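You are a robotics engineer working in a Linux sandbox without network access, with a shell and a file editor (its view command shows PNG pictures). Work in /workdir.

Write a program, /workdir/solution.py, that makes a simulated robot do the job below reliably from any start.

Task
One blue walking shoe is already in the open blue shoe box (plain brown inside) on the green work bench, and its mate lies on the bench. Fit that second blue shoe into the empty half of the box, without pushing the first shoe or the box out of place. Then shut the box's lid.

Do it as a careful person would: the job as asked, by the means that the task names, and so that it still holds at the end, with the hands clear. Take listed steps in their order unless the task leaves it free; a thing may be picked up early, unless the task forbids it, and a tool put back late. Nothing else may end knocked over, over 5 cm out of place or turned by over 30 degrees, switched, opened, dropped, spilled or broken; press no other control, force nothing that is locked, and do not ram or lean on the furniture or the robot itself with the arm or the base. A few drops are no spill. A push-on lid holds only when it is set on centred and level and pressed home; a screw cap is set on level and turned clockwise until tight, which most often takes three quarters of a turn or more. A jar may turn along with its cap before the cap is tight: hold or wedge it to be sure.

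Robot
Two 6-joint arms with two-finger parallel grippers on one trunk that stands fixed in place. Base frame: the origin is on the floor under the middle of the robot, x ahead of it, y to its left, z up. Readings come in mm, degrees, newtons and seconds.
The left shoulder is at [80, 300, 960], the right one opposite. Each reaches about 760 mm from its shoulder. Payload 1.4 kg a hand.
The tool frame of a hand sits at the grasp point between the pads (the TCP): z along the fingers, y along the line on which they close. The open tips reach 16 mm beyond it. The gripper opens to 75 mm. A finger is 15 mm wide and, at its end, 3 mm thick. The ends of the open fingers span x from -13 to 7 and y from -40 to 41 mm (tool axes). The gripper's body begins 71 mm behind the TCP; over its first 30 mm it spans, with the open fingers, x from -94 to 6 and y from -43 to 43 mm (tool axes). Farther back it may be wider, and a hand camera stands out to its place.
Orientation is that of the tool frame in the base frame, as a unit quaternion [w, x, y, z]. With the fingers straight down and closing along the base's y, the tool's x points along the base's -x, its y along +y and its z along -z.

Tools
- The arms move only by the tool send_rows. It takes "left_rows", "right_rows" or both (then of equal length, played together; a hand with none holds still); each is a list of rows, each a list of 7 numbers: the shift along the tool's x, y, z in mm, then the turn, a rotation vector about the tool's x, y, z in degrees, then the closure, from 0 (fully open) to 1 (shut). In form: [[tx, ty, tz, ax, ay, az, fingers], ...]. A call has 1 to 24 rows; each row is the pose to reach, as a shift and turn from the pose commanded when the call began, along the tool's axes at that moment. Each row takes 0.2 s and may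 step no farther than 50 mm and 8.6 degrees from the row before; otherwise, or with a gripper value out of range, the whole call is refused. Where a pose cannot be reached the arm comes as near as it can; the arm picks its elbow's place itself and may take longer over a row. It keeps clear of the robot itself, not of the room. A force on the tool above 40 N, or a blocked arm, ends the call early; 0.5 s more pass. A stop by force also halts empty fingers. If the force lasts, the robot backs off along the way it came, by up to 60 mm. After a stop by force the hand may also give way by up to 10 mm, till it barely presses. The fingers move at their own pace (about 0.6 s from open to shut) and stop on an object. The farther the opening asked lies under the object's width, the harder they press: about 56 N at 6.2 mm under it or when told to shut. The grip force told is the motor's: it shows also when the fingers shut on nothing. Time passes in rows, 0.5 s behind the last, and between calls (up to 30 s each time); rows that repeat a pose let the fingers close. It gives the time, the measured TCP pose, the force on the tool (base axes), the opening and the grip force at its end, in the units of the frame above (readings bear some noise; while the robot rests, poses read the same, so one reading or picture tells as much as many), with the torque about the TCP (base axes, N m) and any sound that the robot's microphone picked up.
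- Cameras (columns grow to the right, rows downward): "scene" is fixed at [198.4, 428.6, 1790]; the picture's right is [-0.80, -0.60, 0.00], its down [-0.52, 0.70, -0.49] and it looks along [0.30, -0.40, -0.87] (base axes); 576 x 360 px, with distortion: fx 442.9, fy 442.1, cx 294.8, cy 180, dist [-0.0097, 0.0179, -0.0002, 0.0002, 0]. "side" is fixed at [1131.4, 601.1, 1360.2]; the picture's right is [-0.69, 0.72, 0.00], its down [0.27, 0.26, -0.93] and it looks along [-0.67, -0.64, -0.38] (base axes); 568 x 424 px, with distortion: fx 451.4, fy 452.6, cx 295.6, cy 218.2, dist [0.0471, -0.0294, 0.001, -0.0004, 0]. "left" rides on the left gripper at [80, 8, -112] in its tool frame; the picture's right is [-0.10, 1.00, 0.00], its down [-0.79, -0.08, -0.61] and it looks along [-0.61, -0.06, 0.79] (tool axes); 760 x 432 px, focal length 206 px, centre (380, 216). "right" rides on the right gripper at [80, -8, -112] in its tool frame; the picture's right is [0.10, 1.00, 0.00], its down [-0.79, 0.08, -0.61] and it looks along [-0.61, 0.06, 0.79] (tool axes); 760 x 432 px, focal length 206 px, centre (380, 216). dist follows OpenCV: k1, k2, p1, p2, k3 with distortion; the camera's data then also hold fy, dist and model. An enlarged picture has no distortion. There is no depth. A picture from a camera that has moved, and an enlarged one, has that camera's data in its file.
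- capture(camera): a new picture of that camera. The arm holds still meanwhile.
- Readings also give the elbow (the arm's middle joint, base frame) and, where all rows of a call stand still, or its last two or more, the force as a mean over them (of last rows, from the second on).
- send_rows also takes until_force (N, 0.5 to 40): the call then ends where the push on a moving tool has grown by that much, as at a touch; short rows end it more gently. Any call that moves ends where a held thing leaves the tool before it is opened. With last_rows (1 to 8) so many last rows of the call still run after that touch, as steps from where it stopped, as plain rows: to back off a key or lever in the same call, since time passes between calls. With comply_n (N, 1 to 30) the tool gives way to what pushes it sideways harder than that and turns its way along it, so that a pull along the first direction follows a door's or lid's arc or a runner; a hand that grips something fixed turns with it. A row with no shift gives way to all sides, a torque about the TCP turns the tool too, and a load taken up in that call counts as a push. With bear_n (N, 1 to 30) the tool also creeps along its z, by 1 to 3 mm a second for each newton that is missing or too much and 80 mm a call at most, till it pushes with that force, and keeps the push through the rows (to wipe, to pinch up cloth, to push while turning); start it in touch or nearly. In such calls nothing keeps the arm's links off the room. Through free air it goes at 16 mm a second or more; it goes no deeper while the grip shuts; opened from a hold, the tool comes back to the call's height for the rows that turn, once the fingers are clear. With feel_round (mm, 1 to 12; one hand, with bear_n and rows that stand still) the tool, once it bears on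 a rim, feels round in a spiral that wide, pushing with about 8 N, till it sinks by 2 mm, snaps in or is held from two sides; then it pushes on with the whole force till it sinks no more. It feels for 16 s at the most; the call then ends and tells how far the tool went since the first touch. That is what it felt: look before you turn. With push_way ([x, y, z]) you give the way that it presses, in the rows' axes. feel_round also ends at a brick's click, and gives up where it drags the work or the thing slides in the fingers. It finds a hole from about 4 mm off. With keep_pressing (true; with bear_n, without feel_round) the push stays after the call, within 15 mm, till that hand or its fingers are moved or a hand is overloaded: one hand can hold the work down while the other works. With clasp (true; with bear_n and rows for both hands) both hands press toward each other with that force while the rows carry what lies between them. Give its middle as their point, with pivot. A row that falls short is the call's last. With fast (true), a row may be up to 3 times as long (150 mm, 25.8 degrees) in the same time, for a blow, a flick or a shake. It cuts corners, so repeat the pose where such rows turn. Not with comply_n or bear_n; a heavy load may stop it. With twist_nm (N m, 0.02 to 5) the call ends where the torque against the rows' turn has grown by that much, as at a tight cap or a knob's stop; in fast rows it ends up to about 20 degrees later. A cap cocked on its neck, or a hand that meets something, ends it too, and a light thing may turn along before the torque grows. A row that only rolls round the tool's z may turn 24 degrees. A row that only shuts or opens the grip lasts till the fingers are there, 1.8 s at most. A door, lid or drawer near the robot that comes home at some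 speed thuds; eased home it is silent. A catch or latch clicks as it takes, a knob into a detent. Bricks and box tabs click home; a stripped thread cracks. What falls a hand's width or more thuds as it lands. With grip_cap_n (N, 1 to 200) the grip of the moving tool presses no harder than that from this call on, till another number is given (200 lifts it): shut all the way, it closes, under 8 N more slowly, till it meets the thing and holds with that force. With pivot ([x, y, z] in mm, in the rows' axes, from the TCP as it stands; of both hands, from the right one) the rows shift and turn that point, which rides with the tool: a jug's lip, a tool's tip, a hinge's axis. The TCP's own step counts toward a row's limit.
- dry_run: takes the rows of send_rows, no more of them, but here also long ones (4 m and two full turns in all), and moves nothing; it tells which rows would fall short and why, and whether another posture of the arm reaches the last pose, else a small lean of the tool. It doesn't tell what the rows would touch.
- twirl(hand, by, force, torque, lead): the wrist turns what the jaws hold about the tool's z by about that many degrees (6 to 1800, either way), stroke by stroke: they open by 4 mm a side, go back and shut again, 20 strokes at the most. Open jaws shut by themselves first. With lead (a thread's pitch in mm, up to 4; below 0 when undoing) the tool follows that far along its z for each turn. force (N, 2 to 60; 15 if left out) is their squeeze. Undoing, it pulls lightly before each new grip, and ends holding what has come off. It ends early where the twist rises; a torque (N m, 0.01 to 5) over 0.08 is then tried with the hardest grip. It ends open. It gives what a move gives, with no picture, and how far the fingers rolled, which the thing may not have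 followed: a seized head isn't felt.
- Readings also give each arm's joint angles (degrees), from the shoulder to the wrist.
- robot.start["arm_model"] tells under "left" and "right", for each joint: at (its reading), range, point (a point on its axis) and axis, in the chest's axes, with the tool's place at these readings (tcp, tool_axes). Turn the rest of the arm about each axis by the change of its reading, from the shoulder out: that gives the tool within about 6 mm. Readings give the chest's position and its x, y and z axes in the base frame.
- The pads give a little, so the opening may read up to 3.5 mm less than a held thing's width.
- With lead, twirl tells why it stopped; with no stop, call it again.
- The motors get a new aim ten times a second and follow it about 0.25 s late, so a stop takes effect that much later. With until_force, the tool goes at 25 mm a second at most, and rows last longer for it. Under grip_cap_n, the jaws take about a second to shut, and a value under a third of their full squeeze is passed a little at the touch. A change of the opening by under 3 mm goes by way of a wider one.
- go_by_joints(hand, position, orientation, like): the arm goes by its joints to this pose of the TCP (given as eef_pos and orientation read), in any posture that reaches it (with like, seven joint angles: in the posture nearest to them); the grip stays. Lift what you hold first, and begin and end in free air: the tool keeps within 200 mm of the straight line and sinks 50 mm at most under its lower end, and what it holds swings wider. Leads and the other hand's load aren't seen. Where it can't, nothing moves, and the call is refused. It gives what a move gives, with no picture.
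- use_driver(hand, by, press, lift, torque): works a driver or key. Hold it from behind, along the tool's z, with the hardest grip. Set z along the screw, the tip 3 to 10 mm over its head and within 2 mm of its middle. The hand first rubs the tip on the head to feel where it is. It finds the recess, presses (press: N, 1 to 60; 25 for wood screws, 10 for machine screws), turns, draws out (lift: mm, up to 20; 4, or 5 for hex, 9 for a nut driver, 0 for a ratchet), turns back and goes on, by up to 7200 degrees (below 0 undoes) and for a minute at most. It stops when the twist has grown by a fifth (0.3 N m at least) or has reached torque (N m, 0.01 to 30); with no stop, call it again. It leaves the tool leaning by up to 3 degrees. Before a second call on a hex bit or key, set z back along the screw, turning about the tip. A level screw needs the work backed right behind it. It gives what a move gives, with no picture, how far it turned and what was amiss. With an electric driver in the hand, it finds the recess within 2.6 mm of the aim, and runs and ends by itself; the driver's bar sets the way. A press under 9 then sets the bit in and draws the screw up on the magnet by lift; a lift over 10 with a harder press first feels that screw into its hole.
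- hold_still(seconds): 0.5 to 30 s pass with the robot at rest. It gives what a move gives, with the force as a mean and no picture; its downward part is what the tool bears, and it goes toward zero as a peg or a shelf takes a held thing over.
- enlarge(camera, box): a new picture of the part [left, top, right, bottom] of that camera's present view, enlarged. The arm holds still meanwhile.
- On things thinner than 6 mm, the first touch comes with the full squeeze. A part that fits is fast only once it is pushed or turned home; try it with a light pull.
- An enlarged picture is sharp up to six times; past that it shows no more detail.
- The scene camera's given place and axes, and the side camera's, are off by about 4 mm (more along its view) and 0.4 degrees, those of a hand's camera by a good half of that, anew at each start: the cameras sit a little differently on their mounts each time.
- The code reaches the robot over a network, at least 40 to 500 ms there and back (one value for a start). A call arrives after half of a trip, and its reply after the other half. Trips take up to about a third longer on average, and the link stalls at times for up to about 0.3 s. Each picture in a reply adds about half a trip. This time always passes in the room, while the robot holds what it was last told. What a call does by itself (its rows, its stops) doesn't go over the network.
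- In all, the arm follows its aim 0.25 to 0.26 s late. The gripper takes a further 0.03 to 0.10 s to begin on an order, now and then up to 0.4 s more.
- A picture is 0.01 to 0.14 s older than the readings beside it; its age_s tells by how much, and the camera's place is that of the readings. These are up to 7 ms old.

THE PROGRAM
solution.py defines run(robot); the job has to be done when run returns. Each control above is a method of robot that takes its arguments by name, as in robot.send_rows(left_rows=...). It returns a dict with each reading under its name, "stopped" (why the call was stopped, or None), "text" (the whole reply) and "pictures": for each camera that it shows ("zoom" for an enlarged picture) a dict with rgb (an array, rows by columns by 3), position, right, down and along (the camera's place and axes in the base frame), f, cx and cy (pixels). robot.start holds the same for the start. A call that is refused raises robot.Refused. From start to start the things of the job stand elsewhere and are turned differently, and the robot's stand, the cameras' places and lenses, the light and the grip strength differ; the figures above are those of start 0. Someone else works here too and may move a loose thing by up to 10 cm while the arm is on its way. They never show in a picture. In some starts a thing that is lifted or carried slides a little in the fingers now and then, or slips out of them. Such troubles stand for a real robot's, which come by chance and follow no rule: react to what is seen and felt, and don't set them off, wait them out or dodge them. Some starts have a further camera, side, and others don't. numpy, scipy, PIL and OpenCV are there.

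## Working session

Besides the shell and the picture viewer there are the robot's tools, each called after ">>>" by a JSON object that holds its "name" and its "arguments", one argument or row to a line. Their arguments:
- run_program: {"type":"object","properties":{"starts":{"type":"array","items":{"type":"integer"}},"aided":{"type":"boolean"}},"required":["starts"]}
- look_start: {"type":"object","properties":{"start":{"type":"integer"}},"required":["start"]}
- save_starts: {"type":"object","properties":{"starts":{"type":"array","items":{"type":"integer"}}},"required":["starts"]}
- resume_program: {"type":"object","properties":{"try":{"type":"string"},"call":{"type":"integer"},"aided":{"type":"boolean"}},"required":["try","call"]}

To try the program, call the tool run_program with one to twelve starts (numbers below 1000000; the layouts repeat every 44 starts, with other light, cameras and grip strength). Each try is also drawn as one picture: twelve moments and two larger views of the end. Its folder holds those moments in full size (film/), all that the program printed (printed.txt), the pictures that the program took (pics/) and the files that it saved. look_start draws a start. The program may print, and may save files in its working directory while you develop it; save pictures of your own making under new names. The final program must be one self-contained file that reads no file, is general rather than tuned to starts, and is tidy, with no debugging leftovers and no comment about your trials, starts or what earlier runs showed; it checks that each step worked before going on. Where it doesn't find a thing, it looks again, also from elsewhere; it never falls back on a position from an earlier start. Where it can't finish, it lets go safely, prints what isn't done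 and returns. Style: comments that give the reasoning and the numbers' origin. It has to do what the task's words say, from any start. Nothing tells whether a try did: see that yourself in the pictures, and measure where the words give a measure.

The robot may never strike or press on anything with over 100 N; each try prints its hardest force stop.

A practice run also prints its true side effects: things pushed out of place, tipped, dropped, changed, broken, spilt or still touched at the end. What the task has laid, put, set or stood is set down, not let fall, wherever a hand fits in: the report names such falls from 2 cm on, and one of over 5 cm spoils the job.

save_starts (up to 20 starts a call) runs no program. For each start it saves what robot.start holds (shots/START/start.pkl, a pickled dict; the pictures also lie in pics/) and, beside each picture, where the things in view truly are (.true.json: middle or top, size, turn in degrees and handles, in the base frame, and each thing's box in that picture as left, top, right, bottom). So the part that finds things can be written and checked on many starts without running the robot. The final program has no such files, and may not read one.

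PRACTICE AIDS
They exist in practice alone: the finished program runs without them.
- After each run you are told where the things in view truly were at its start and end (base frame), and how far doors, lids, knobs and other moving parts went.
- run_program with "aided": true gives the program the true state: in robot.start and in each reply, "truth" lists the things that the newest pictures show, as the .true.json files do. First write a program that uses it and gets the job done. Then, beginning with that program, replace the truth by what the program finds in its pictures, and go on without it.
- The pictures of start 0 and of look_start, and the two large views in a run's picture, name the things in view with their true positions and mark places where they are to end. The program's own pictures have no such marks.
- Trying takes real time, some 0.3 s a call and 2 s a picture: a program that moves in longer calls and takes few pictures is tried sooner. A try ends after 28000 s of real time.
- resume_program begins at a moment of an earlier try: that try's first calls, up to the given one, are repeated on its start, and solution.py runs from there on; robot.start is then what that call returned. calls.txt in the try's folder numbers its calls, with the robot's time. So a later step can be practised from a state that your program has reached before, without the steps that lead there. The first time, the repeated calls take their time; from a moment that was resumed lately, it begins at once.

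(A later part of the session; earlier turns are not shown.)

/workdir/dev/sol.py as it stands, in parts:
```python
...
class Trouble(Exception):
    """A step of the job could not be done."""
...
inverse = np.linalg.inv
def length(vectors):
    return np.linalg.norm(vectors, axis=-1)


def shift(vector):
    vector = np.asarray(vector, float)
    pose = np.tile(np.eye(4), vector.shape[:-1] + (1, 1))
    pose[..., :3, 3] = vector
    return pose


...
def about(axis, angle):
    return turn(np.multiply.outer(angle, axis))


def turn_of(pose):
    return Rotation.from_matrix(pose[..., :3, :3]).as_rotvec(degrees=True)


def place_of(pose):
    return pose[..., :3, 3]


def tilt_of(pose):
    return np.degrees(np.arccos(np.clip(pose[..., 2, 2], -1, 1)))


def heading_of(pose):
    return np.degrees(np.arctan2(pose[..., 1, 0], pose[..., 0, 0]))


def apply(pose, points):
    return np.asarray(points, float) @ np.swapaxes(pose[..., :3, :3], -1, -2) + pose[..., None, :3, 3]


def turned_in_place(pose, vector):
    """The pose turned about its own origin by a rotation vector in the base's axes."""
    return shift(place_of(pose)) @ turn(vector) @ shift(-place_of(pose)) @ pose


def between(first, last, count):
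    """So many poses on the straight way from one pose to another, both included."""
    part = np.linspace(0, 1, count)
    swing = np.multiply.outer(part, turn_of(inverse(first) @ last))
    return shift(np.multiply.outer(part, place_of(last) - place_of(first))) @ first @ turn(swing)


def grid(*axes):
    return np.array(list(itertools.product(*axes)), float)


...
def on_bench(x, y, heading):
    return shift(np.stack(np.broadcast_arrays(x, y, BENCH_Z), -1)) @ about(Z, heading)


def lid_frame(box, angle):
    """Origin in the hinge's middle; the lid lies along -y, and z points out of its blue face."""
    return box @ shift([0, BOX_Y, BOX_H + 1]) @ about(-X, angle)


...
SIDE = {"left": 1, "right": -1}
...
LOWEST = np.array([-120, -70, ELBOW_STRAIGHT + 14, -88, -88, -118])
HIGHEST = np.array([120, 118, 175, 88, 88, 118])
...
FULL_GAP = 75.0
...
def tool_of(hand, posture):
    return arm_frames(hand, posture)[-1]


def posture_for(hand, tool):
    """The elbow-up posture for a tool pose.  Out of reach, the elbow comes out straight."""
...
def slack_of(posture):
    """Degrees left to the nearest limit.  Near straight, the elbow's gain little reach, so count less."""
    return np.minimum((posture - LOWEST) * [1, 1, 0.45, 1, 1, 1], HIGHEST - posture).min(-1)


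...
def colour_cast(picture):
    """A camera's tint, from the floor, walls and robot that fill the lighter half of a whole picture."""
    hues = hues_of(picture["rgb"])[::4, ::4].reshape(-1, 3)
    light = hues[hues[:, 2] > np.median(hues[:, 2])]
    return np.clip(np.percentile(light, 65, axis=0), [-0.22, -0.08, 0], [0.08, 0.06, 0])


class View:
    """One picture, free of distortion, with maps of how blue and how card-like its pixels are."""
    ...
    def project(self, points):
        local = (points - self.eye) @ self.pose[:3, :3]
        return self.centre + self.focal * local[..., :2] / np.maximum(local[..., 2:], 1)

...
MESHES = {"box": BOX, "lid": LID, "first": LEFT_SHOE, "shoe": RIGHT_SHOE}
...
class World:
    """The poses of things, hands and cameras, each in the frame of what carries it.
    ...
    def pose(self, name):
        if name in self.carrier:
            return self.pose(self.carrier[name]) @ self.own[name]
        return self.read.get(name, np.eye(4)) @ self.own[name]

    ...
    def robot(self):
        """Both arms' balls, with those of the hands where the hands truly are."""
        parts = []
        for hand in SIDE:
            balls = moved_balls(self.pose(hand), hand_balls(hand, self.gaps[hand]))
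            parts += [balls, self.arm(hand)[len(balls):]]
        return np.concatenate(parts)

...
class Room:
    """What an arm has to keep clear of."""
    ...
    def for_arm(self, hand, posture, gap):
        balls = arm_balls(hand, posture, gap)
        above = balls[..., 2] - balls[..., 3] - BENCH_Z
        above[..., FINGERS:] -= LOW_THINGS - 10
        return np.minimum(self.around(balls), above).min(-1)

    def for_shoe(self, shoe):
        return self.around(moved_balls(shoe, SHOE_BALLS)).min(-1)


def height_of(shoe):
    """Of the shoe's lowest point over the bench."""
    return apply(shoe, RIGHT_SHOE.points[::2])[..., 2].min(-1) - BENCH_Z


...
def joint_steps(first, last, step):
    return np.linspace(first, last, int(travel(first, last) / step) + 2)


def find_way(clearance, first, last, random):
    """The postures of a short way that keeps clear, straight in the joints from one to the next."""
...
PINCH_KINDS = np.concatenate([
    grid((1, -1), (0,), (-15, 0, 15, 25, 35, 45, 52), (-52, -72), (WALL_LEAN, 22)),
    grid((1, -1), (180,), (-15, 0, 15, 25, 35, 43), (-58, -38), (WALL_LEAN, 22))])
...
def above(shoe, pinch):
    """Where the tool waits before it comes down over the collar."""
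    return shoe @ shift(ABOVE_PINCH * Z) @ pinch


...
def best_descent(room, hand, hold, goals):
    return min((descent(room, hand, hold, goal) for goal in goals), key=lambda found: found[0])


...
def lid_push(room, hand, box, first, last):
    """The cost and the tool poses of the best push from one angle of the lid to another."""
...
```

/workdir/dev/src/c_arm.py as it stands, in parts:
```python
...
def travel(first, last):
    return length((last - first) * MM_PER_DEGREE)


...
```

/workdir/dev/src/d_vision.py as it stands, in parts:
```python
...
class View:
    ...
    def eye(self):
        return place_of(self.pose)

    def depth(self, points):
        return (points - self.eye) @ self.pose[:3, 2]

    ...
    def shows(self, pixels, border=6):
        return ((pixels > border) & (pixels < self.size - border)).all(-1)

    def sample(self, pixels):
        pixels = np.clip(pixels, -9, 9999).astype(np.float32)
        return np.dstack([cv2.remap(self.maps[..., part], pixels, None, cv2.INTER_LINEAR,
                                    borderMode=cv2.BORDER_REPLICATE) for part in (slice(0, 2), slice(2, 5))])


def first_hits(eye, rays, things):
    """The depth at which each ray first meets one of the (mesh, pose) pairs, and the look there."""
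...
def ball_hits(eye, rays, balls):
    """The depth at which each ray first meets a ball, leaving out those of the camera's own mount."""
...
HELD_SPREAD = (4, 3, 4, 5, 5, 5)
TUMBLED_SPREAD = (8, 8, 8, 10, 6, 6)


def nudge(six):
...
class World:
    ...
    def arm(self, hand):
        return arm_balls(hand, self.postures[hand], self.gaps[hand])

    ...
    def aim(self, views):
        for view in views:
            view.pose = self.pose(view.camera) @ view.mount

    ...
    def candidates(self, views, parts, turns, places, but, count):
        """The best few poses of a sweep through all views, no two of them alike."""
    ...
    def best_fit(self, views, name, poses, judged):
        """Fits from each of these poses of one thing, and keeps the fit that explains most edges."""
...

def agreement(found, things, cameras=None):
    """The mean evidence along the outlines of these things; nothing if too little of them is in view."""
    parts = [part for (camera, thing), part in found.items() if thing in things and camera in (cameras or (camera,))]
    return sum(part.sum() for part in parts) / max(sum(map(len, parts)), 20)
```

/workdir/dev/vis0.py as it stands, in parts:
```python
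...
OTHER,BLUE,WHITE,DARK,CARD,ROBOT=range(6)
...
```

```bash
cd /workdir/dev; df -h /workdir | tail -1; cat > src/f_robot.py <<'E'
# ---------------------------------------------------------------------------------------------
# Moving and looking
# ---------------------------------------------------------------------------------------------

BRISK, STEADY, GENTLE = 36.0, 22.0, 9.0     # mm a row; a degree of turn counts as 5.5 mm
MOST_ROWS = 24
SMALL_TURNS = grid(*[np.arange(-12, 13, 2)] * 3)


def nearest_posture(hand, tool):
    """The posture for a tool pose.  Where a limit is in the way, the tool keeps its place and turns a little."""
    postures = posture_for(hand, turned_in_place(tool, SMALL_TURNS))
    best = np.argmin(length(SMALL_TURNS) - 10 * np.minimum(slack_of(postures), 0))
    return postures[best].clip(LOWEST, HIGHEST)


class Arms:
    """Moves the arms.  Their joints are soft, so each aim is kept as far ahead of the reading as it last was."""

    def __init__(self, robot, world):
        self.robot, self.world = robot, world
        self.note(robot.start)
        self.aims, self.gaps = dict(world.postures), dict(world.gaps)

    def note(self, reply):
        for hand in SIDE:
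            tool = shift(reply[f"{hand}_eef_pos"])
            tool[:3, :3] = Rotation.from_quat(np.roll(reply[f"{hand}_orientation"], -1)).as_matrix()
            self.world.read[hand], self.world.postures[hand] = tool, posture_for(hand, tool)
            self.world.gaps[hand] = reply[f"{hand}_finger_gap"]

    def rest(self, seconds=0.5):
        self.note(self.robot.hold_still(seconds=seconds))

    def lead(self, hand):
        return self.aims[hand] - self.world.postures[hand]

    def send(self, hand, aims):
        """Sends a row for each of these postures."""
        closure = np.clip(1 - self.gaps[hand] / FULL_GAP, 0, 1)
        for part in np.array_split(aims, -(-len(aims) // MOST_ROWS)):
            lead = self.lead(hand)
            steps = inverse(tool_of(hand, self.aims[hand])) @ tool_of(hand, part)
            rows = np.c_[place_of(steps), turn_of(steps), np.full(len(part), closure)]
            reply = self.robot.send_rows(**{f"{hand}_rows": rows.tolist()})
            self.note(reply)
            self.aims[hand] = part[-1]
            if reply["stopped"]:
                self.aims[hand] = self.world.postures[hand] + lead
                raise Trouble(f"the {hand} arm was stopped ({reply['stopped']})")

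    def follow(self, hand, postures, pace):
        """Goes through these postures, straight in the joints, at an even pace of the tool."""
        corners = np.array([self.world.postures[hand], *postures]) + self.lead(hand)
        fine = np.concatenate([joint_steps(a, b, 4) for a, b in zip(corners, corners[1:])])
        tools = tool_of(hand, fine)
        steps = inverse(tools[:-1]) @ tools[1:]
        along = np.r_[0, np.cumsum(np.maximum(length(place_of(steps)), 5.5 * length(turn_of(steps))))]
        marks = np.linspace(0, along[-1], int(along[-1] / pace) + 2)[1:]
        self.send(hand, np.stack([np.interp(marks, along, joint) for joint in fine.T], 1))

    def slide(self, hand, tool, pace=GENTLE):
        """Goes straight till the tool reads this pose."""
        self.follow(hand, [nearest_posture(hand, step) for step in between(self.world.read[hand], tool, 5)[1:]], pace)

    def settle(self, hand, tool, tolerance):
        """Goes to a pose close by, and again where friction or a load has kept the arm off it."""
        posture = nearest_posture(hand, tool)
        for _ in range(4):
            off = inverse(tool_of(hand, posture)) @ self.world.read[hand]
            if length(place_of(off)) < tolerance and length(turn_of(off)) < tolerance / 2:
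                return
            self.follow(hand, [posture], GENTLE)

    def grip(self, hand, gap):
        self.gaps[hand] = gap
        self.send(hand, np.tile(self.aims[hand], (5, 1)))


class Eyes:
    """Takes pictures and turns them into views."""

    def __init__(self, robot, world):
        self.robot, self.world = robot, world
        pictures = robot.start["pictures"]
        self.fixed = [camera for camera in ("scene", "side") if camera in pictures]
        world.read.update({camera: shift(pictures[camera]["position"]) for camera in self.fixed})
        self.casts = {camera: colour_cast(picture) for camera, picture in pictures.items()}
        self.at_start = {camera: self.view(camera, picture) for camera, picture in pictures.items()}

    def view(self, camera, picture):
        return View(camera, picture, self.casts[camera], self.world.read[camera])

    def whole(self, cameras):
        return [self.view(camera, self.robot.capture(camera=camera)["pictures"][camera]) for camera in cameras]

    def close_ups(self, *names):
        """An enlarged view of these things together from each fixed camera that has them in sight."""
        points = np.concatenate([apply(self.world.pose(name), MESHES[name].points) for name in names])
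        views = []
        for camera in self.fixed:
            whole = self.at_start[camera]
            pixels = whole.project(points)
            low, high = np.maximum(pixels.min(0) - 12, 0), np.minimum(pixels.max(0) + 12, whole.size)
            if (high - low > 30).all():
                reply = self.robot.enlarge(camera=camera, box=[int(side) for side in (*low, *high)])
                views.append(self.view(camera, reply["pictures"]["zoom"]))
        return views


E
cat > spy.py <<'E'


# ---- dev only ----
import pickle, time, copy
np.set_printoptions(suppress=True, precision=1, linewidth=200)
LOG=[];CALLS=[];TRUTH={}
class Spy:
    def __init__(s,r):
        s.r=r;s.start=r.start;s.Refused=r.Refused;s.t(r.start)
        if NOSIDE: s.start=dict(r.start);s.start['pictures']={k:v for k,v in r.start['pictures'].items() if k!='side'}
    def t(s,o):
        if o.get('truth'): TRUTH.setdefault('all',[]).append(o['truth'])
    def __getattr__(s,n):
        def f(**k):
            o=getattr(s.r,n)(**k);s.t(o)
            CALLS.append((n,k,{a:b for a,b in o.items() if a not in('pictures',)}))
            if 'heard' in o['text']: print('#',len(CALLS),[l for l in o['text'].split('\n') if 'heard' in l])
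            return o
        return f
_vi=View.__init__
def vi(s,camera,picture,cast,carrier):
    _vi(s,camera,picture,cast,carrier);p=dict(picture);p['rgb']=cv2.imencode('.png',np.ascontiguousarray(p['rgb']))[1];s.raw=(camera,p,cast,carrier)
View.__init__=vi
def truths():
    box=None;sh={};lid=None
    for th in TRUTH.get('all',[])[-4:]:
        for t in th:
            if t['name']=='blue shoe box' and 'centre' in t: box=t
            if t['name'].endswith('box lid'): lid=t['now']
        s=[t for t in th if t['name']=='walking shoe']
        if len(s)>=len(sh): sh=s
    return box,lid,sh
def report(w,tag,found=None):
    box,lid,sh=truths();o='%3d %s'%(len(CALLS),tag)
    if box:
        B=on_bench(*box['centre'][:2],box['yaw']);E=inverse(B)@w.pose('box');o+=' box%s lid%+.0f'%(np.r_[(w.pose('box')-B)[:2,3],heading_of(E)],w.lid_angle-(lid or 0))
        if 'shoe' in w.own and sh:
            S=inverse(w.pose('box'))@w.pose('shoe');c=apply(S,[[0,0,39]])[0]
            t=min(sh,key=lambda t:length(apply(inverse(B),[t['centre']])[0]-c));tc=apply(inverse(B),[t['centre']])[0]
            o+=' shoe%s'%np.r_[c-tc,(heading_of(S)-t['yaw']+box['yaw']+180)%360-180,tilt_of(S)-t['tilt']]
    if found: o+=' '+' '.join('%s.%s=%.2f/%d'%(c[:2],n[:2],p.mean(),len(p)) for (c,n),p in found.items() if n in('box','shoe'))
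    print(o)
_fit=World.fit
def fit(w,views):
    st=copy.deepcopy({k:getattr(w,k) for k in('own','read','postures','gaps','carrier')});f=_fit(w,views)
    if not(LOG and LOG[-1]['ids']==[id(v) for v in views] and LOG[-1]['call']==len(CALLS)):
        LOG.append(dict(call=len(CALLS),ids=[id(v) for v in views],state=st,views=[v.raw for v in views],truth=truths()))
    LOG[-1]['after']=dict(w.own)
    return f
World.fit=fit
_look=Job.look
def look(s,*a,**k):
    f=_look(s,*a,**k);report(s.world,'look',f);return f
Job.look=look
_send=Arms.send
def send(s,hand,aims):
    try:_send(s,hand,aims)
    finally: CALLS[-1][2].update(aim=s.aims[hand],hand=hand,q=s.world.postures[hand],held=s.world.carrier.get('shoe'),shoe=s.world.own.get('shoe'))
Arms.send=send
_br=best_route
def best_route(*a):
    r=_br(*a);print('route %.1f'%r.cost,r.hand,r.hand and PINCH_KINDS[r.pinch].astype(int),None if r.stop is None else (r.stop[:2,3],round(heading_of(r.stop))),len(a[3]));return r
_run=run
def run(robot):
    t=time.process_time()
    try:_run(Spy(robot))
    finally:
        pickle.dump((LOG,CALLS),open('log.pkl','wb'));print('cpu %.0f calls %d'%(time.process_time()-t,len(CALLS)))
E
cat > build.sh <<'E'
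# sh build.sh [spy|noside]: writes dev/sol.py and ../solution.py (with the logging wrapper if asked)
cd /workdir/dev; cat src/[a-z]_*.py > sol.py; cp sol.py ../solution.py
if [ "$1" = spy ]; then echo "NOSIDE=False" >> ../solution.py; cat spy.py >> ../solution.py; fi
if [ "$1" = noside ]; then echo "NOSIDE=True" >> ../solution.py; cat spy.py >> ../solution.py; fi
E
```

```text
/dev/vda        252G  1.7G   80G   2% /
```

```bash
cd /workdir/dev; python3 - <<'E'
s=open('src/d_vision.py').read()
s=s.replace('''

def agreement(found''','''
    def find_lid(self, views, expected):
        """Searches the lid's whole swing for it."""
        box = self.pose("box")
        lids = lid_frame(box, np.arange(0, LID_OPEN + 1, 3))
        hinge = place_of(lids[:1])
        poses = list(self.candidates(views, [(LID, np.eye(4))], shift(-hinge) @ lids, hinge, ("lid",), 3))
        return self.best_fit(views, "lid", inverse(box) @ [lid_frame(box, expected), *poses], MESHES)

    def bare_bench(self, view):
        """A map of the bench, a cell to the centimetre, of how far it is from anything not seen to be bare."""
        self.aim([view])
        points = grid(*BENCH_CELLS, [BENCH_Z])
        pixels = view.project(points)
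        rays, depths = view.rays(pixels), view.depth(points)
        hues = view.sample(pixels.reshape(len(BENCH_CELLS[0]), -1, 2))[..., 2:]
        hidden = np.minimum(first_hits(view.eye, rays, self.things().values())[0],
                            ball_hits(view.eye, rays, self.robot())) < depths
        seen = (view.shows(pixels) & ~hidden).reshape(hues.shape[:2])
        # The green top has more green than either red or blue.
        bare = seen & (hues[..., 1] / 1.5 - np.maximum(hues[..., 0], 0) > 0.02)
        # What the loose shoe hides is as good as bare, with a rim for blur.
        behind = first_hits(view.eye, rays, [(RIGHT_SHOE, self.pose("shoe"))])[0] < depths
        bare |= cv2.dilate(behind.reshape(bare.shape).astype(np.uint8), np.ones((3, 3), np.uint8)) > 0
        return 10 * cv2.distanceTransform(cv2.medianBlur(bare.astype(np.uint8), 3), cv2.DIST_L2, 3) - 5


def agreement(found''')
s=s.replace('''TUMBLED_SPREAD = (8, 8, 8, 10, 6, 6)
''','''TUMBLED_SPREAD = (8, 8, 8, 10, 6, 6)
BENCH_CELLS = np.arange(100, 950, 10), np.arange(-750, 750, 10)
''')
open('src/d_vision.py','w').write(s)
E
cat > src/g_job.py <<'E'
# ---------------------------------------------------------------------------------------------
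# The job
# ---------------------------------------------------------------------------------------------

BLOCKS = {"box": WALL_BLOCKS, "lid": LID_BLOCKS, "first": SHOE_BLOCKS, "shoe": SHOE_BLOCKS}
# Postures of the left arm; the right one's are their mirror images.
PARKED = np.array([55.0, -12, 102, 65, 0, 0])       # beside the trunk, out of the cameras' way
LOOKOUTS = np.array([[0.0, -5, 60, 85, 0, 0], [-35, 0, 52, 85, 0, 0]])      # higher than an upright lid
SURE = 0.42             # evidence along an outline: a thing in place gives over 0.5, a missing one under 0.3
WALL_GAP = (2.0, 14.0)  # the opening reads 4.5 mm on the collar's wall, and 0 on nothing
ROUNDS = 9


def mirrored(hand, posture):
    return posture * np.where([1, 0, 0, 0, 1, 1], SIDE[hand], 1)


class Job:
    def __init__(self, robot):
        self.world = World()
        self.arms = Arms(robot, self.world)
        self.eyes = Eyes(robot, self.world)
        self.troubles = (Trouble, robot.Refused)
        self.taken_from = None
        self.to_do = ["the second shoe is not in the box", "the lid is not shut"]

    # --- Going about

    @property
    def holder(self):
        return self.world.carrier.get("shoe")

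    def hold(self):
        """The held shoe in the frame of the tool as it is read."""
        return self.world.own[self.holder] @ self.world.own["shoe"]

    def as_read(self, hand, tool):
        """What the tool has to read for it to be truly at this pose."""
        return tool @ inverse(self.world.own[hand])

    def room(self, hand=None, but=()):
        things = self.world.things(("shoe",) if self.holder else ())
        blocks = [(pose, BLOCKS[name]) for name, (_, pose) in things.items() if name not in but]
        outline = np.concatenate([np.zeros((1, 3))] + [apply(pose, mesh.points) for mesh, pose in things.values()])
        return Room([(np.eye(4), TRUNK_BLOCKS)] + blocks, outline, self.world.arm(OTHER[hand]) if hand else None)

    def go(self, hand, posture):
        room = self.room(hand)

        def clearance(postures):
            gaps = room.for_arm(hand, postures, self.world.gaps[hand])
            if self.holder != hand:
                return gaps
            shoes = tool_of(hand, postures) @ self.hold()
            return np.minimum.reduce([gaps, room.for_shoe(shoes), height_of(shoes) - LOW_THINGS + 10])

        way = find_way(clearance, self.world.postures[hand], posture, self.world.random)
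        self.arms.follow(hand, way[1:], STEADY if self.holder == hand else BRISK)

    def park(self):
        """Takes both hands out of the way, first the one that has less far to go."""
        away = {hand: travel(self.world.postures[hand], mirrored(hand, PARKED)) for hand in SIDE}
        for hand in sorted(SIDE, key=away.get):
            if away[hand] > 60:
                self.go(hand, mirrored(hand, PARKED))

    # --- Looking

    def look(self, *groups, hand=None):
        """Fits all to close-ups of these groups of things, and to what the hand sees."""
        self.arms.rest()
        views = [view for group in groups for view in self.eyes.close_ups(*group)]
        return self.world.fit(views + self.eyes.whole([hand] if hand else []))

    def outlooks(self):
        """Views for a search: from the fixed cameras, then from each hand raised over the bench."""
        yield None, self.eyes.whole(self.eyes.fixed)
        for lookout, hand in itertools.product(LOOKOUTS, ("right", "left")):
            self.park()
            self.go(hand, mirrored(hand, lookout))
            self.arms.rest()
            yield hand, self.eyes.whole([hand])

    def search(self, name, find):
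        for hand, views in self.outlooks():
            if find(views) and agreement(self.look([name], hand=hand), [name]) > SURE:
                return
        self.world.own.pop(name, None)
        raise Trouble(f"the {name} is nowhere to be seen")

    def survey(self):
        """Makes sure where box and shoe are: someone may have moved either."""
        self.park()
        found = self.look(*[[name] for name in ("box", "shoe") if name in self.world.own])
        for name, find in (("box", self.world.find_box), ("shoe", self.world.find_shoe)):
            if agreement(found, [name]) < SURE:
                self.search(name, find)

    # --- The shoe

    def goals(self):
        """The middle of the room beside the first shoe, with the toe to either end."""
        first_side = self.world.own["first"][1, 3] - SHOE_SURFACE[..., 1].max()
        middle = (first_side + CARD_THICKNESS - BOX_Y) / 2
        return self.world.pose("box") @ shift([0, middle, CARD_THICKNESS]) @ about(Z, [0, 180])

    def shoe_is_in(self):
        shoe = inverse(self.world.pose("box")) @ self.world.pose("shoe")
        x, y, z = apply(shoe, RIGHT_SHOE.points).T
        return np.abs(x).max() < BOX_X + 5 and -BOX_Y - 5 < y.min() and y.mean() < 0 and z.max() < BOX_H

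    def spots(self, bare):
        """Poses on bare bench at which the shoe may be set down."""
        spots = on_bench(*grid(np.arange(280, 720, 25), np.arange(-500, 501, 30), np.arange(0, 360, 20)).T)
        # Toe and heel may jut out over what is not seen, such as the bench's edge.
        under = apply(spots, SHOE_SURFACE[1] * [0.8, 0.9, 1])[..., :2]
        cells = np.rint((under - [BENCH_CELLS[0][0], BENCH_CELLS[1][0]]) / 10).astype(int)
        spots = spots[bare[cells[..., 0], cells[..., 1]].min(1) > 0]
        room = self.room(but=["shoe"])
        return spots[np.minimum(room.for_shoe(spots), room.for_shoe(shift(ABOVE_PINCH * Z) @ spots)) > ROOMY]

    def plan(self):
        """The best route, and whether the lid has to be raised out of its way first."""
        bare = self.world.bare_bench(self.eyes.whole(["scene"])[0])

        def route():
            return best_route(self.room(but=["shoe"]), self.world.pose("shoe"), self.goals(), self.spots(bare))

        angle, as_it_is = self.world.lid_angle, route()
        if as_it_is.cost > EXTRA_STEP + 1 and angle > LID_UPRIGHT + 20:
            self.world.lid_angle = LID_UPRIGHT
            raised = route()
            self.world.lid_angle = angle
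            if raised.cost + EXTRA_STEP < as_it_is.cost:
                return raised, True
        if not np.isfinite(as_it_is.cost):
            raise Trouble("no hand can bring the shoe into the box from where it lies")
        return as_it_is, False

    def take(self, hand, pinch):
        """Pinches the shoe's collar and lifts it."""
        world, arms = self.world, self.arms

        def waiting():
            return self.as_read(hand, above(world.pose("shoe"), PINCHES[pinch]))

        arms.grip(hand, PINCH_GAP)
        world.own[hand] = np.eye(4)
        self.go(hand, nearest_posture(hand, waiting() @ shift(-40 * Z)))
        for _ in range(2):
            if agreement(self.look(["shoe"], hand=hand), ["shoe"]) < SURE:
                raise Trouble("the shoe is no longer where it was")
            arms.settle(hand, waiting(), 3)
        self.taken_from = world.pose("shoe")
        tool, over = self.as_read(hand, self.taken_from @ PINCHES[pinch]), waiting()
        arms.slide(hand, tool)
        arms.settle(hand, tool, 3)
        arms.grip(hand, 0)
        if not WALL_GAP[0] < world.gaps[hand] < WALL_GAP[1]:
            raise Trouble("the fingers missed the collar")
        world.carrier["shoe"], world.own["shoe"] = hand, HOLDS[pinch]
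        arms.slide(hand, over)
        arms.settle(hand, over, 8)
        self.check_hold(["shoe"])

    def check_hold(self, *groups):
        """Sees how the shoe sits in the fingers: it turns as it is taken up, and it may slide."""
        found = self.look(*groups, hand=self.holder)
        if self.world.gaps[self.holder] < WALL_GAP[0]:
            raise Trouble("the shoe slipped out of the fingers")
        return found

    def way_down(self, goals):
        cost, tools = best_descent(self.room(), self.holder, self.hold(), goals)
        if not np.isfinite(cost):
            raise Trouble("as it is held, the shoe cannot be set down there")
        return tools

    def let_go(self, tools):
        """Ends a way down with the shoe's weight off the arm, opens, and goes back up."""
        hand, world, arms = self.holder, self.world, self.arms
        arms.settle(hand, tools[-1], 3)
        # The arm is aimed high by its sag under the shoe, and would spring up by that much on opening.
        arms.send(hand, np.linspace(arms.aims[hand], nearest_posture(hand, tools[-1]), 5)[1:])
        shoe = world.pose("shoe")
        arms.grip(hand, RELEASE_GAP)
        del world.carrier["shoe"]
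        world.own["shoe"] = on_bench(*place_of(shoe)[:2], heading_of(shoe))
        arms.slide(hand, shift(ABOVE_PINCH * Z) @ tools[-1])

    def put_on_bench(self, spot):
        tools = self.way_down([spot])
        postures = posture_for(self.holder, tools)
        self.go(self.holder, postures[0])
        self.arms.follow(self.holder, postures, GENTLE)
        self.let_go(tools)

    def put_in_box(self):
        hand = self.holder
        self.go(hand, posture_for(hand, self.way_down(self.goals())[0]))
        for first, last in ((0, 1), (1, 5), (5, DESCENT_STEPS)):
            if agreement(self.check_hold(["box", "shoe"]), ["box"]) < SURE:
                raise Trouble("the box is no longer where it was")
            tools = self.way_down(self.goals())
            self.arms.follow(hand, posture_for(hand, tools[first:last]), GENTLE)
            self.arms.settle(hand, tools[last - 1], 3)
        self.let_go(tools)
        self.world.own["shoe"] = shift(CARD_THICKNESS * Z) @ self.world.own["shoe"]

    def box_the_shoe(self):
        """One round of work on the shoe.  Tells whether it is seen to lie in the box."""
        self.survey()
        if self.shoe_is_in():
            return True
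        route, lid_first = self.plan()
        if lid_first:
            self.push_lid(LID_UPRIGHT)
            return False
        self.take(route.hand, route.pinch)
        if route.stop is None:
            self.put_in_box()
        else:
            self.put_on_bench(route.stop)
        return False

    # --- The lid

    def push_lid(self, angle):
        world, arms = self.world, self.arms
        room, box = self.room(but=["lid"]), world.pose("box")
        pushes = {hand: lid_push(room, hand, box, world.lid_angle, angle) for hand in SIDE}
        hand = min(SIDE, key=lambda hand: pushes[hand][0])
        if pushes[hand][1] is None:
            raise Trouble("the lid is out of reach")
        way = inverse(box) @ pushes[hand][1]
        arms.grip(hand, 0)
        self.go(hand, nearest_posture(hand, box @ way[0] @ shift(-45 * Z)))
        if agreement(self.look(["box", "lid"], hand=hand), ["box", "lid"]) < SURE:
            raise Trouble("the box is no longer where it was")
        tools = self.as_read(hand, world.pose("box") @ way)
        arms.slide(hand, tools[0])
        arms.settle(hand, tools[0], 4)
        arms.follow(hand, [nearest_posture(hand, tool) for tool in tools[1:]], GENTLE)
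        expected = angle if angle > LID_TIPPED else 0
        world.lid_angle = expected
        arms.rest(1)
        world.find_lid(self.eyes.whole(self.eyes.fixed), expected)
        self.park()
        self.look(["box", "lid"])

    def shut_the_lid(self):
        """One round of work on the lid.  Tells whether it is seen to be shut."""
        self.push_lid(LID_TIPPED)
        return self.world.lid_angle < 3

    def run(self):
        views = [self.eyes.at_start[camera] for camera in self.eyes.fixed]
        for name, find in (("box", self.world.find_box), ("shoe", self.world.find_shoe)):
            if agreement(find(views), [name]) < SURE:
                self.world.own.pop(name, None)
                break
        for step in (self.box_the_shoe, self.shut_the_lid):
            for _ in range(ROUNDS):
                if step():
                    break
            else:
                raise Trouble("it did not work in several tries")
            self.to_do.pop(0)


def run(robot):
    job = Job(robot)
    try:
        job.run()
        print("Done: both shoes are in the box, and its lid is shut.")
    except job.troubles as trouble:
        print(f"Not done, as {trouble}: {' and '.join(job.to_do)}.")
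E
sh build.sh spy; python3 -c "import sol"
```

```text
(no output)
```

>>> {"name": "run_program", "arguments": {
  "starts": [7],
  "aided": true
}}

```text
start 7: the program ran to its end; ended at 57 s after 20 calls; force stops 0; side effects: none; picture: runs/006_start7/film.png
truly, at the start (base frame, mm): walking shoe middle [509.0, -271.0, 819.0], turned -23.0 degrees; blue shoe box top [599.0, -7.0, 783.0], turned 9.0 degrees; blue shoe box lid middle [567.0, 203.0, 948.0], turned to 150.0 degrees (shut 0.0, open 150.0); right bench drawer middle [506.0, -387.0, 662.0], slid to 0.0 (shut 0.0, open 330.0); middle bench drawer middle [506.0, 120.0, 662.0], slid to 0.0 (shut 0.0, open 330.0); sole brush middle [650.0, -464.0, 797.0], turned -70.0 degrees; olive duster middle [706.0, 234.0, 793.0], its own corners [[768.0, 296.0, 781.0], [649.0, 275.0, 782.0], [649.0, 205.0, 782.0], [770.0, 199.0, 782.0]], 36% lying open; walking shoe middle [593.0, 46.0, 823.0], turned 9.0 degrees; school shoe middle [721.0, 375.0, 815.0], turned 4.0 degrees; blue shoe box middle [599.0, -7.0, 833.0], turned 9.0 degrees; school shoe middle [719.0, 485.0, 815.0], turned 4.0 degrees; left bench drawer middle [506.0, 627.0, 662.0], slid to 0.0 (shut 0.0, open 330.0); tie of the olive duster middle [805.0, 230.0, 782.0]
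truly, at the end (base frame, mm): walking shoe middle [458.0, -223.0, 819.0], turned -21.0 degrees; blue shoe box top [599.0, -7.0, 783.0], turned 9.0 degrees; blue shoe box lid middle [567.0, 203.0, 948.0], turned to 150.0 degrees (shut 0.0, open 150.0); blue shoe box middle [599.0, -7.0, 833.0], turned 9.0 degrees; walking shoe middle [593.0, 46.0, 823.0], turned 9.0 degrees; sole brush middle [650.0, -464.0, 797.0], turned -70.0 degrees; middle bench drawer middle [506.0, 120.0, 662.0], slid to 0.0 (shut 0.0, open 330.0); right small cupboard door middle [874.0, -319.0, 1002.0], turned to 0.0 degrees (shut 0.0, open 112.0)
truly, parts that move: blue shoe box lid turns from 0 (shut) to 150 (open) degrees: 150 at the start, 150 to 150 on the way, 150 at the end; right bench drawer slides from 0 (shut) to 330 (open) mm: 0 at the start, 0 to 0 on the way, 0 at the end; middle bench drawer slides from 0 (shut) to 330 (open) mm: 0 at the start, 0 to 0 on the way, 0 at the end; left bench drawer slides from 0 (shut) to 330 (open) mm: 0 at the start, 0 to 0 on the way, 0 at the end; right small cupboard door turns from 0 (shut) to 112 (open) degrees: 0 at the start, 0 to 0 on the way, 0 at the end
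  7 look sc.bo=0.54/48 sc.sh=0.77/260 si.bo=0.83/122 si.sh=0.66/272
route 0.2 right [  1   0  35 -72   7] None 578
 14 look box[ 0.5  1.  -0.5] lid-1 shoe[ 0.8 -0.7 -0.   0.5  0. ] sc.bo=0.62/47 sc.sh=0.78/249 si.bo=0.85/123 si.sh=0.68/273 ri.bo=0.64/179 ri.sh=0.72/122
 20 look box[ 0.2 -0.4 -0.2] lid-0 shoe[ 49.5 -39.7  -0.   -1.3   0. ] sc.bo=0.62/48 sc.sh=0.07/223 si.bo=0.80/126 si.sh=0.12/253 ri.bo=0.67/191 ri.sh=0.11/132
Not done, as the shoe is no longer where it was: the second shoe is not in the box and the lid is not shut.
cpu 36 calls 20
```

```bash
cd /workdir/dev; python3 - <<'E'
s=open('src/g_job.py').read()
s=s.replace('''        for step in (self.box_the_shoe, self.shut_the_lid):
            for _ in range(ROUNDS):
                if step():
                    break
            else:
                raise Trouble("it did not work in several tries")
            self.to_do.pop(0)
''','''        for step in (self.box_the_shoe, self.shut_the_lid):
            self.persist(step)
            self.to_do.pop(0)
''')
s=s.replace('''    def run(self):
''','''    # --- The whole

    def free_hands(self):
        """After a setback: a shoe that is still held goes back to where it was taken from."""
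        if self.holder and self.world.gaps[self.holder] < WALL_GAP[0]:
            self.note_release()
        elif self.holder:
            self.put_on_bench(self.taken_from)

    def persist(self, step):
        for _ in range(ROUNDS):
            try:
                if step():
                    return
            except self.troubles as trouble:
                print(f"Looking again, as {trouble}.")
                self.free_hands()
        raise Trouble("it did not work in several tries")

    def run(self):
''')
s=s.replace('''        shoe = world.pose("shoe")
        arms.grip(hand, RELEASE_GAP)
        del world.carrier["shoe"]
        world.own["shoe"] = on_bench(*place_of(shoe)[:2], heading_of(shoe))
''','''        self.note_release()
        arms.grip(hand, RELEASE_GAP)
''').replace('''        hand, world, arms = self.holder, self.world, self.arms
        arms.settle(hand, tools[-1], 3)''','''        hand, arms = self.holder, self.arms
        arms.settle(hand, tools[-1], 3)''')
s=s.replace('''    def let_go(self''','''    def note_release(self):
        shoe = self.world.pose("shoe")
        del self.world.carrier["shoe"]
        self.world.own["shoe"] = on_bench(*place_of(shoe)[:2], heading_of(shoe))

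    def let_go(self''')
s=s.replace('''            raise Trouble("the fingers missed the collar")''','''            arms.grip(hand, PINCH_GAP)
            arms.slide(hand, over)
            raise Trouble("the fingers missed the collar")''')
open('src/g_job.py','w').write(s)
E
sh build.sh spy; python3 -c "import sol"
```

```text
(no output)
```

>>> {"name": "run_program", "arguments": {
  "starts": [7],
  "aided": true
}}

```text
start 7: the program ran to its end; ended at 145 s after 72 calls; force stops 0; side effects: none; picture: runs/007_start7/film.png
truly, at the start (base frame, mm): walking shoe middle [509.0, -271.0, 819.0], turned -23.0 degrees; blue shoe box top [599.0, -7.0, 783.0], turned 9.0 degrees; blue shoe box lid middle [567.0, 203.0, 948.0], turned to 150.0 degrees (shut 0.0, open 150.0); right bench drawer middle [506.0, -387.0, 662.0], slid to 0.0 (shut 0.0, open 330.0); middle bench drawer middle [506.0, 120.0, 662.0], slid to 0.0 (shut 0.0, open 330.0); sole brush middle [650.0, -464.0, 797.0], turned -70.0 degrees; olive duster middle [706.0, 234.0, 793.0], its own corners [[768.0, 296.0, 781.0], [649.0, 275.0, 782.0], [649.0, 205.0, 782.0], [770.0, 199.0, 782.0]], 36% lying open; walking shoe middle [593.0, 46.0, 823.0], turned 9.0 degrees; school shoe middle [721.0, 375.0, 815.0], turned 4.0 degrees; blue shoe box middle [599.0, -7.0, 833.0], turned 9.0 degrees; school shoe middle [719.0, 485.0, 815.0], turned 4.0 degrees; left bench drawer middle [506.0, 627.0, 662.0], slid to 0.0 (shut 0.0, open 330.0); tie of the olive duster middle [805.0, 230.0, 782.0]
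truly, at the end (base frame, mm): walking shoe middle [607.0, -57.0, 823.0], turned 7.0 degrees; blue shoe box lid middle [600.0, -13.0, 887.0], turned to -0.0 degrees (shut 0.0, open 150.0)
truly, parts that move: blue shoe box lid turns from 0 (shut) to 150 (open) degrees: 150 at the start, -0 to 150 on the way, -0 at the end; right bench drawer slides from 0 (shut) to 330 (open) mm: 0 at the start, 0 to 0 on the way, 0 at the end; middle bench drawer slides from 0 (shut) to 330 (open) mm: 0 at the start, 0 to 0 on the way, 0 at the end; left bench drawer slides from 0 (shut) to 330 (open) mm: 0 at the start, 0 to 0 on the way, 0 at the end; right small cupboard door turns from 0 (shut) to 112 (open) degrees: 0 at the start, 0 to 0 on the way, 0 at the end; left small cupboard door turns from 0 (shut) to 112 (open) degrees: 0 at the start, 0 to 0 on the way, 0 at the end
  7 look sc.bo=0.54/48 sc.sh=0.77/259 si.bo=0.83/122 si.sh=0.66/272
route 0.2 right [  1   0  35 -72   7] None 578
 14 look box[ 0.5  0.7 -0.4] lid-1 shoe[ 0.7 -0.7  0.   0.5  0. ] sc.bo=0.62/47 sc.sh=0.78/248 si.bo=0.85/123 si.sh=0.68/273 ri.bo=0.63/179 ri.sh=0.73/123
 20 look box[ 0.9  1.  -0.4] lid-1 shoe[ 0.5 -0.5  0.   0.3  0. ] sc.bo=0.61/47 sc.sh=0.75/210 si.bo=0.84/126 si.sh=0.67/269 ri.bo=0.67/190 ri.sh=0.72/129
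 29 look box[-0.1  1.2  0.1] lid-1 shoe[-0.8 -0.   2.1 -0.   0.5] sc.bo=0.62/37 sc.sh=0.73/196 si.bo=0.84/127 si.sh=0.59/226 ri.bo=0.68/200 ri.sh=0.74/99
 34 look box[-1.3 -0.4 -0.4] lid-1 shoe[-0.7  1.7  0.6  1.  -0.5] sc.bo=0.45/156 sc.sh=0.75/123 si.bo=0.79/277 si.sh=0.75/191 ri.bo=0.79/68 ri.sh=0.68/95
 40 look box[-1.1 -1.5 -0.4] lid-1 shoe[-0.5  0.9  0.4  1.4  1. ] sc.bo=0.46/163 sc.sh=0.77/121 si.bo=0.79/286 si.sh=0.77/209 ri.bo=0.76/76 ri.sh=0.68/89
 46 look box[-1.3 -1.2 -0.6] lid-1 shoe[-0.2  0.7  0.7  1.8 -0.8] sc.bo=0.49/176 sc.sh=0.78/115 si.bo=0.78/349 si.sh=0.72/107 ri.bo=0.85/160 ri.sh=0.73/85
 56 look sc.bo=0.53/182 sc.sh=0.86/200 si.bo=0.83/296 si.sh=0.86/40
 62 look box[ 1.1 -2.2 -0.3] lid-0 shoe[-1.8  1.9  0.   0.8  0. ] sc.bo=0.47/198 sc.sh=0.90/146 si.bo=0.76/268 si.sh=0.90/21 le.bo=0.87/102 le.sh=0.50/25
# 65 ['heard: thud']
 72 look sc.bo=0.51/240 si.bo=0.58/353
Done: both shoes are in the box, and its lid is shut.
cpu 46 calls 72
```

View /workdir/runs/007_start7/film.png

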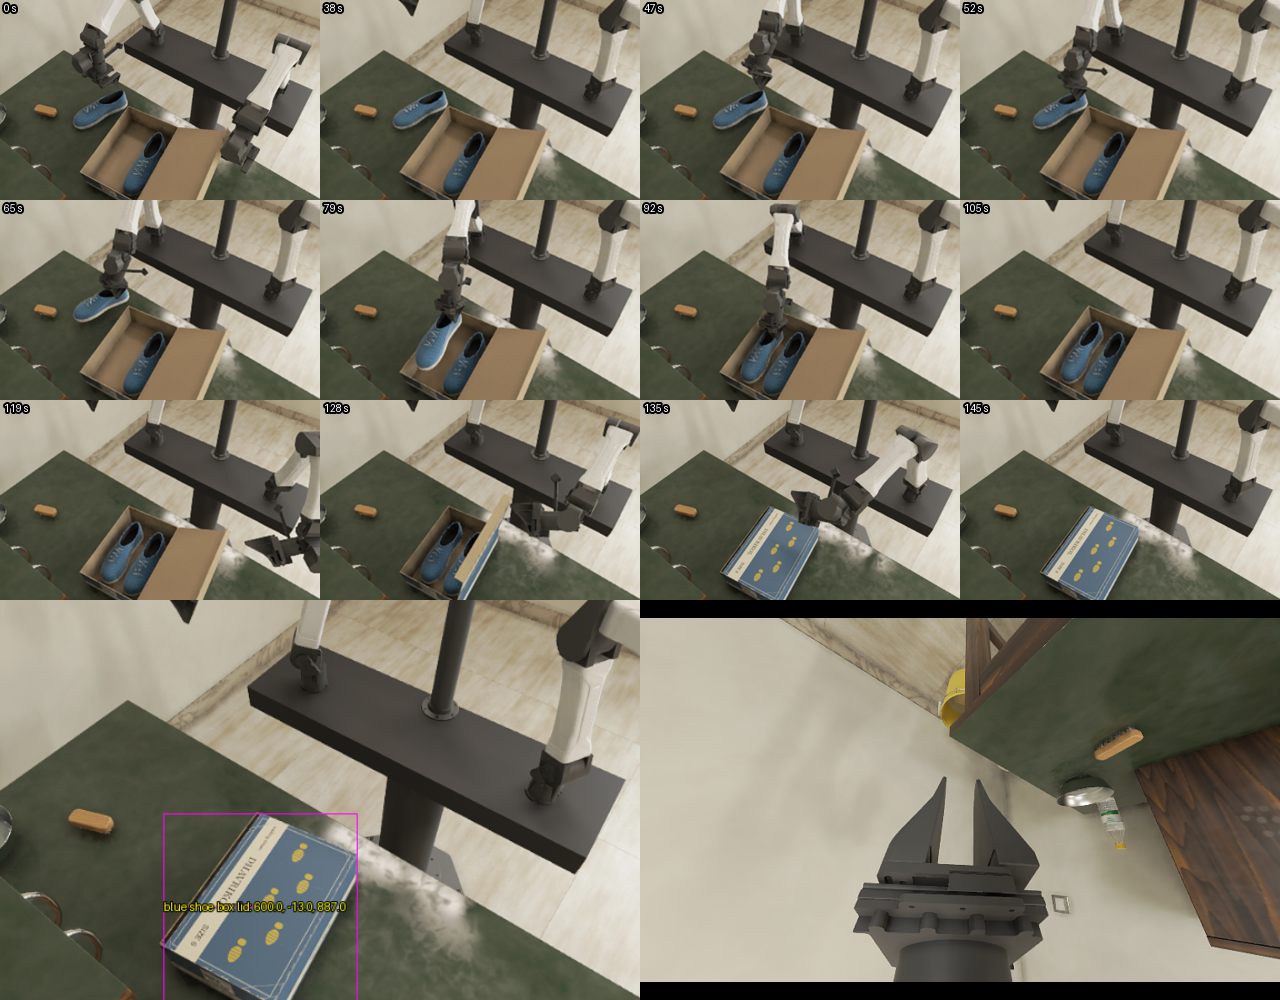

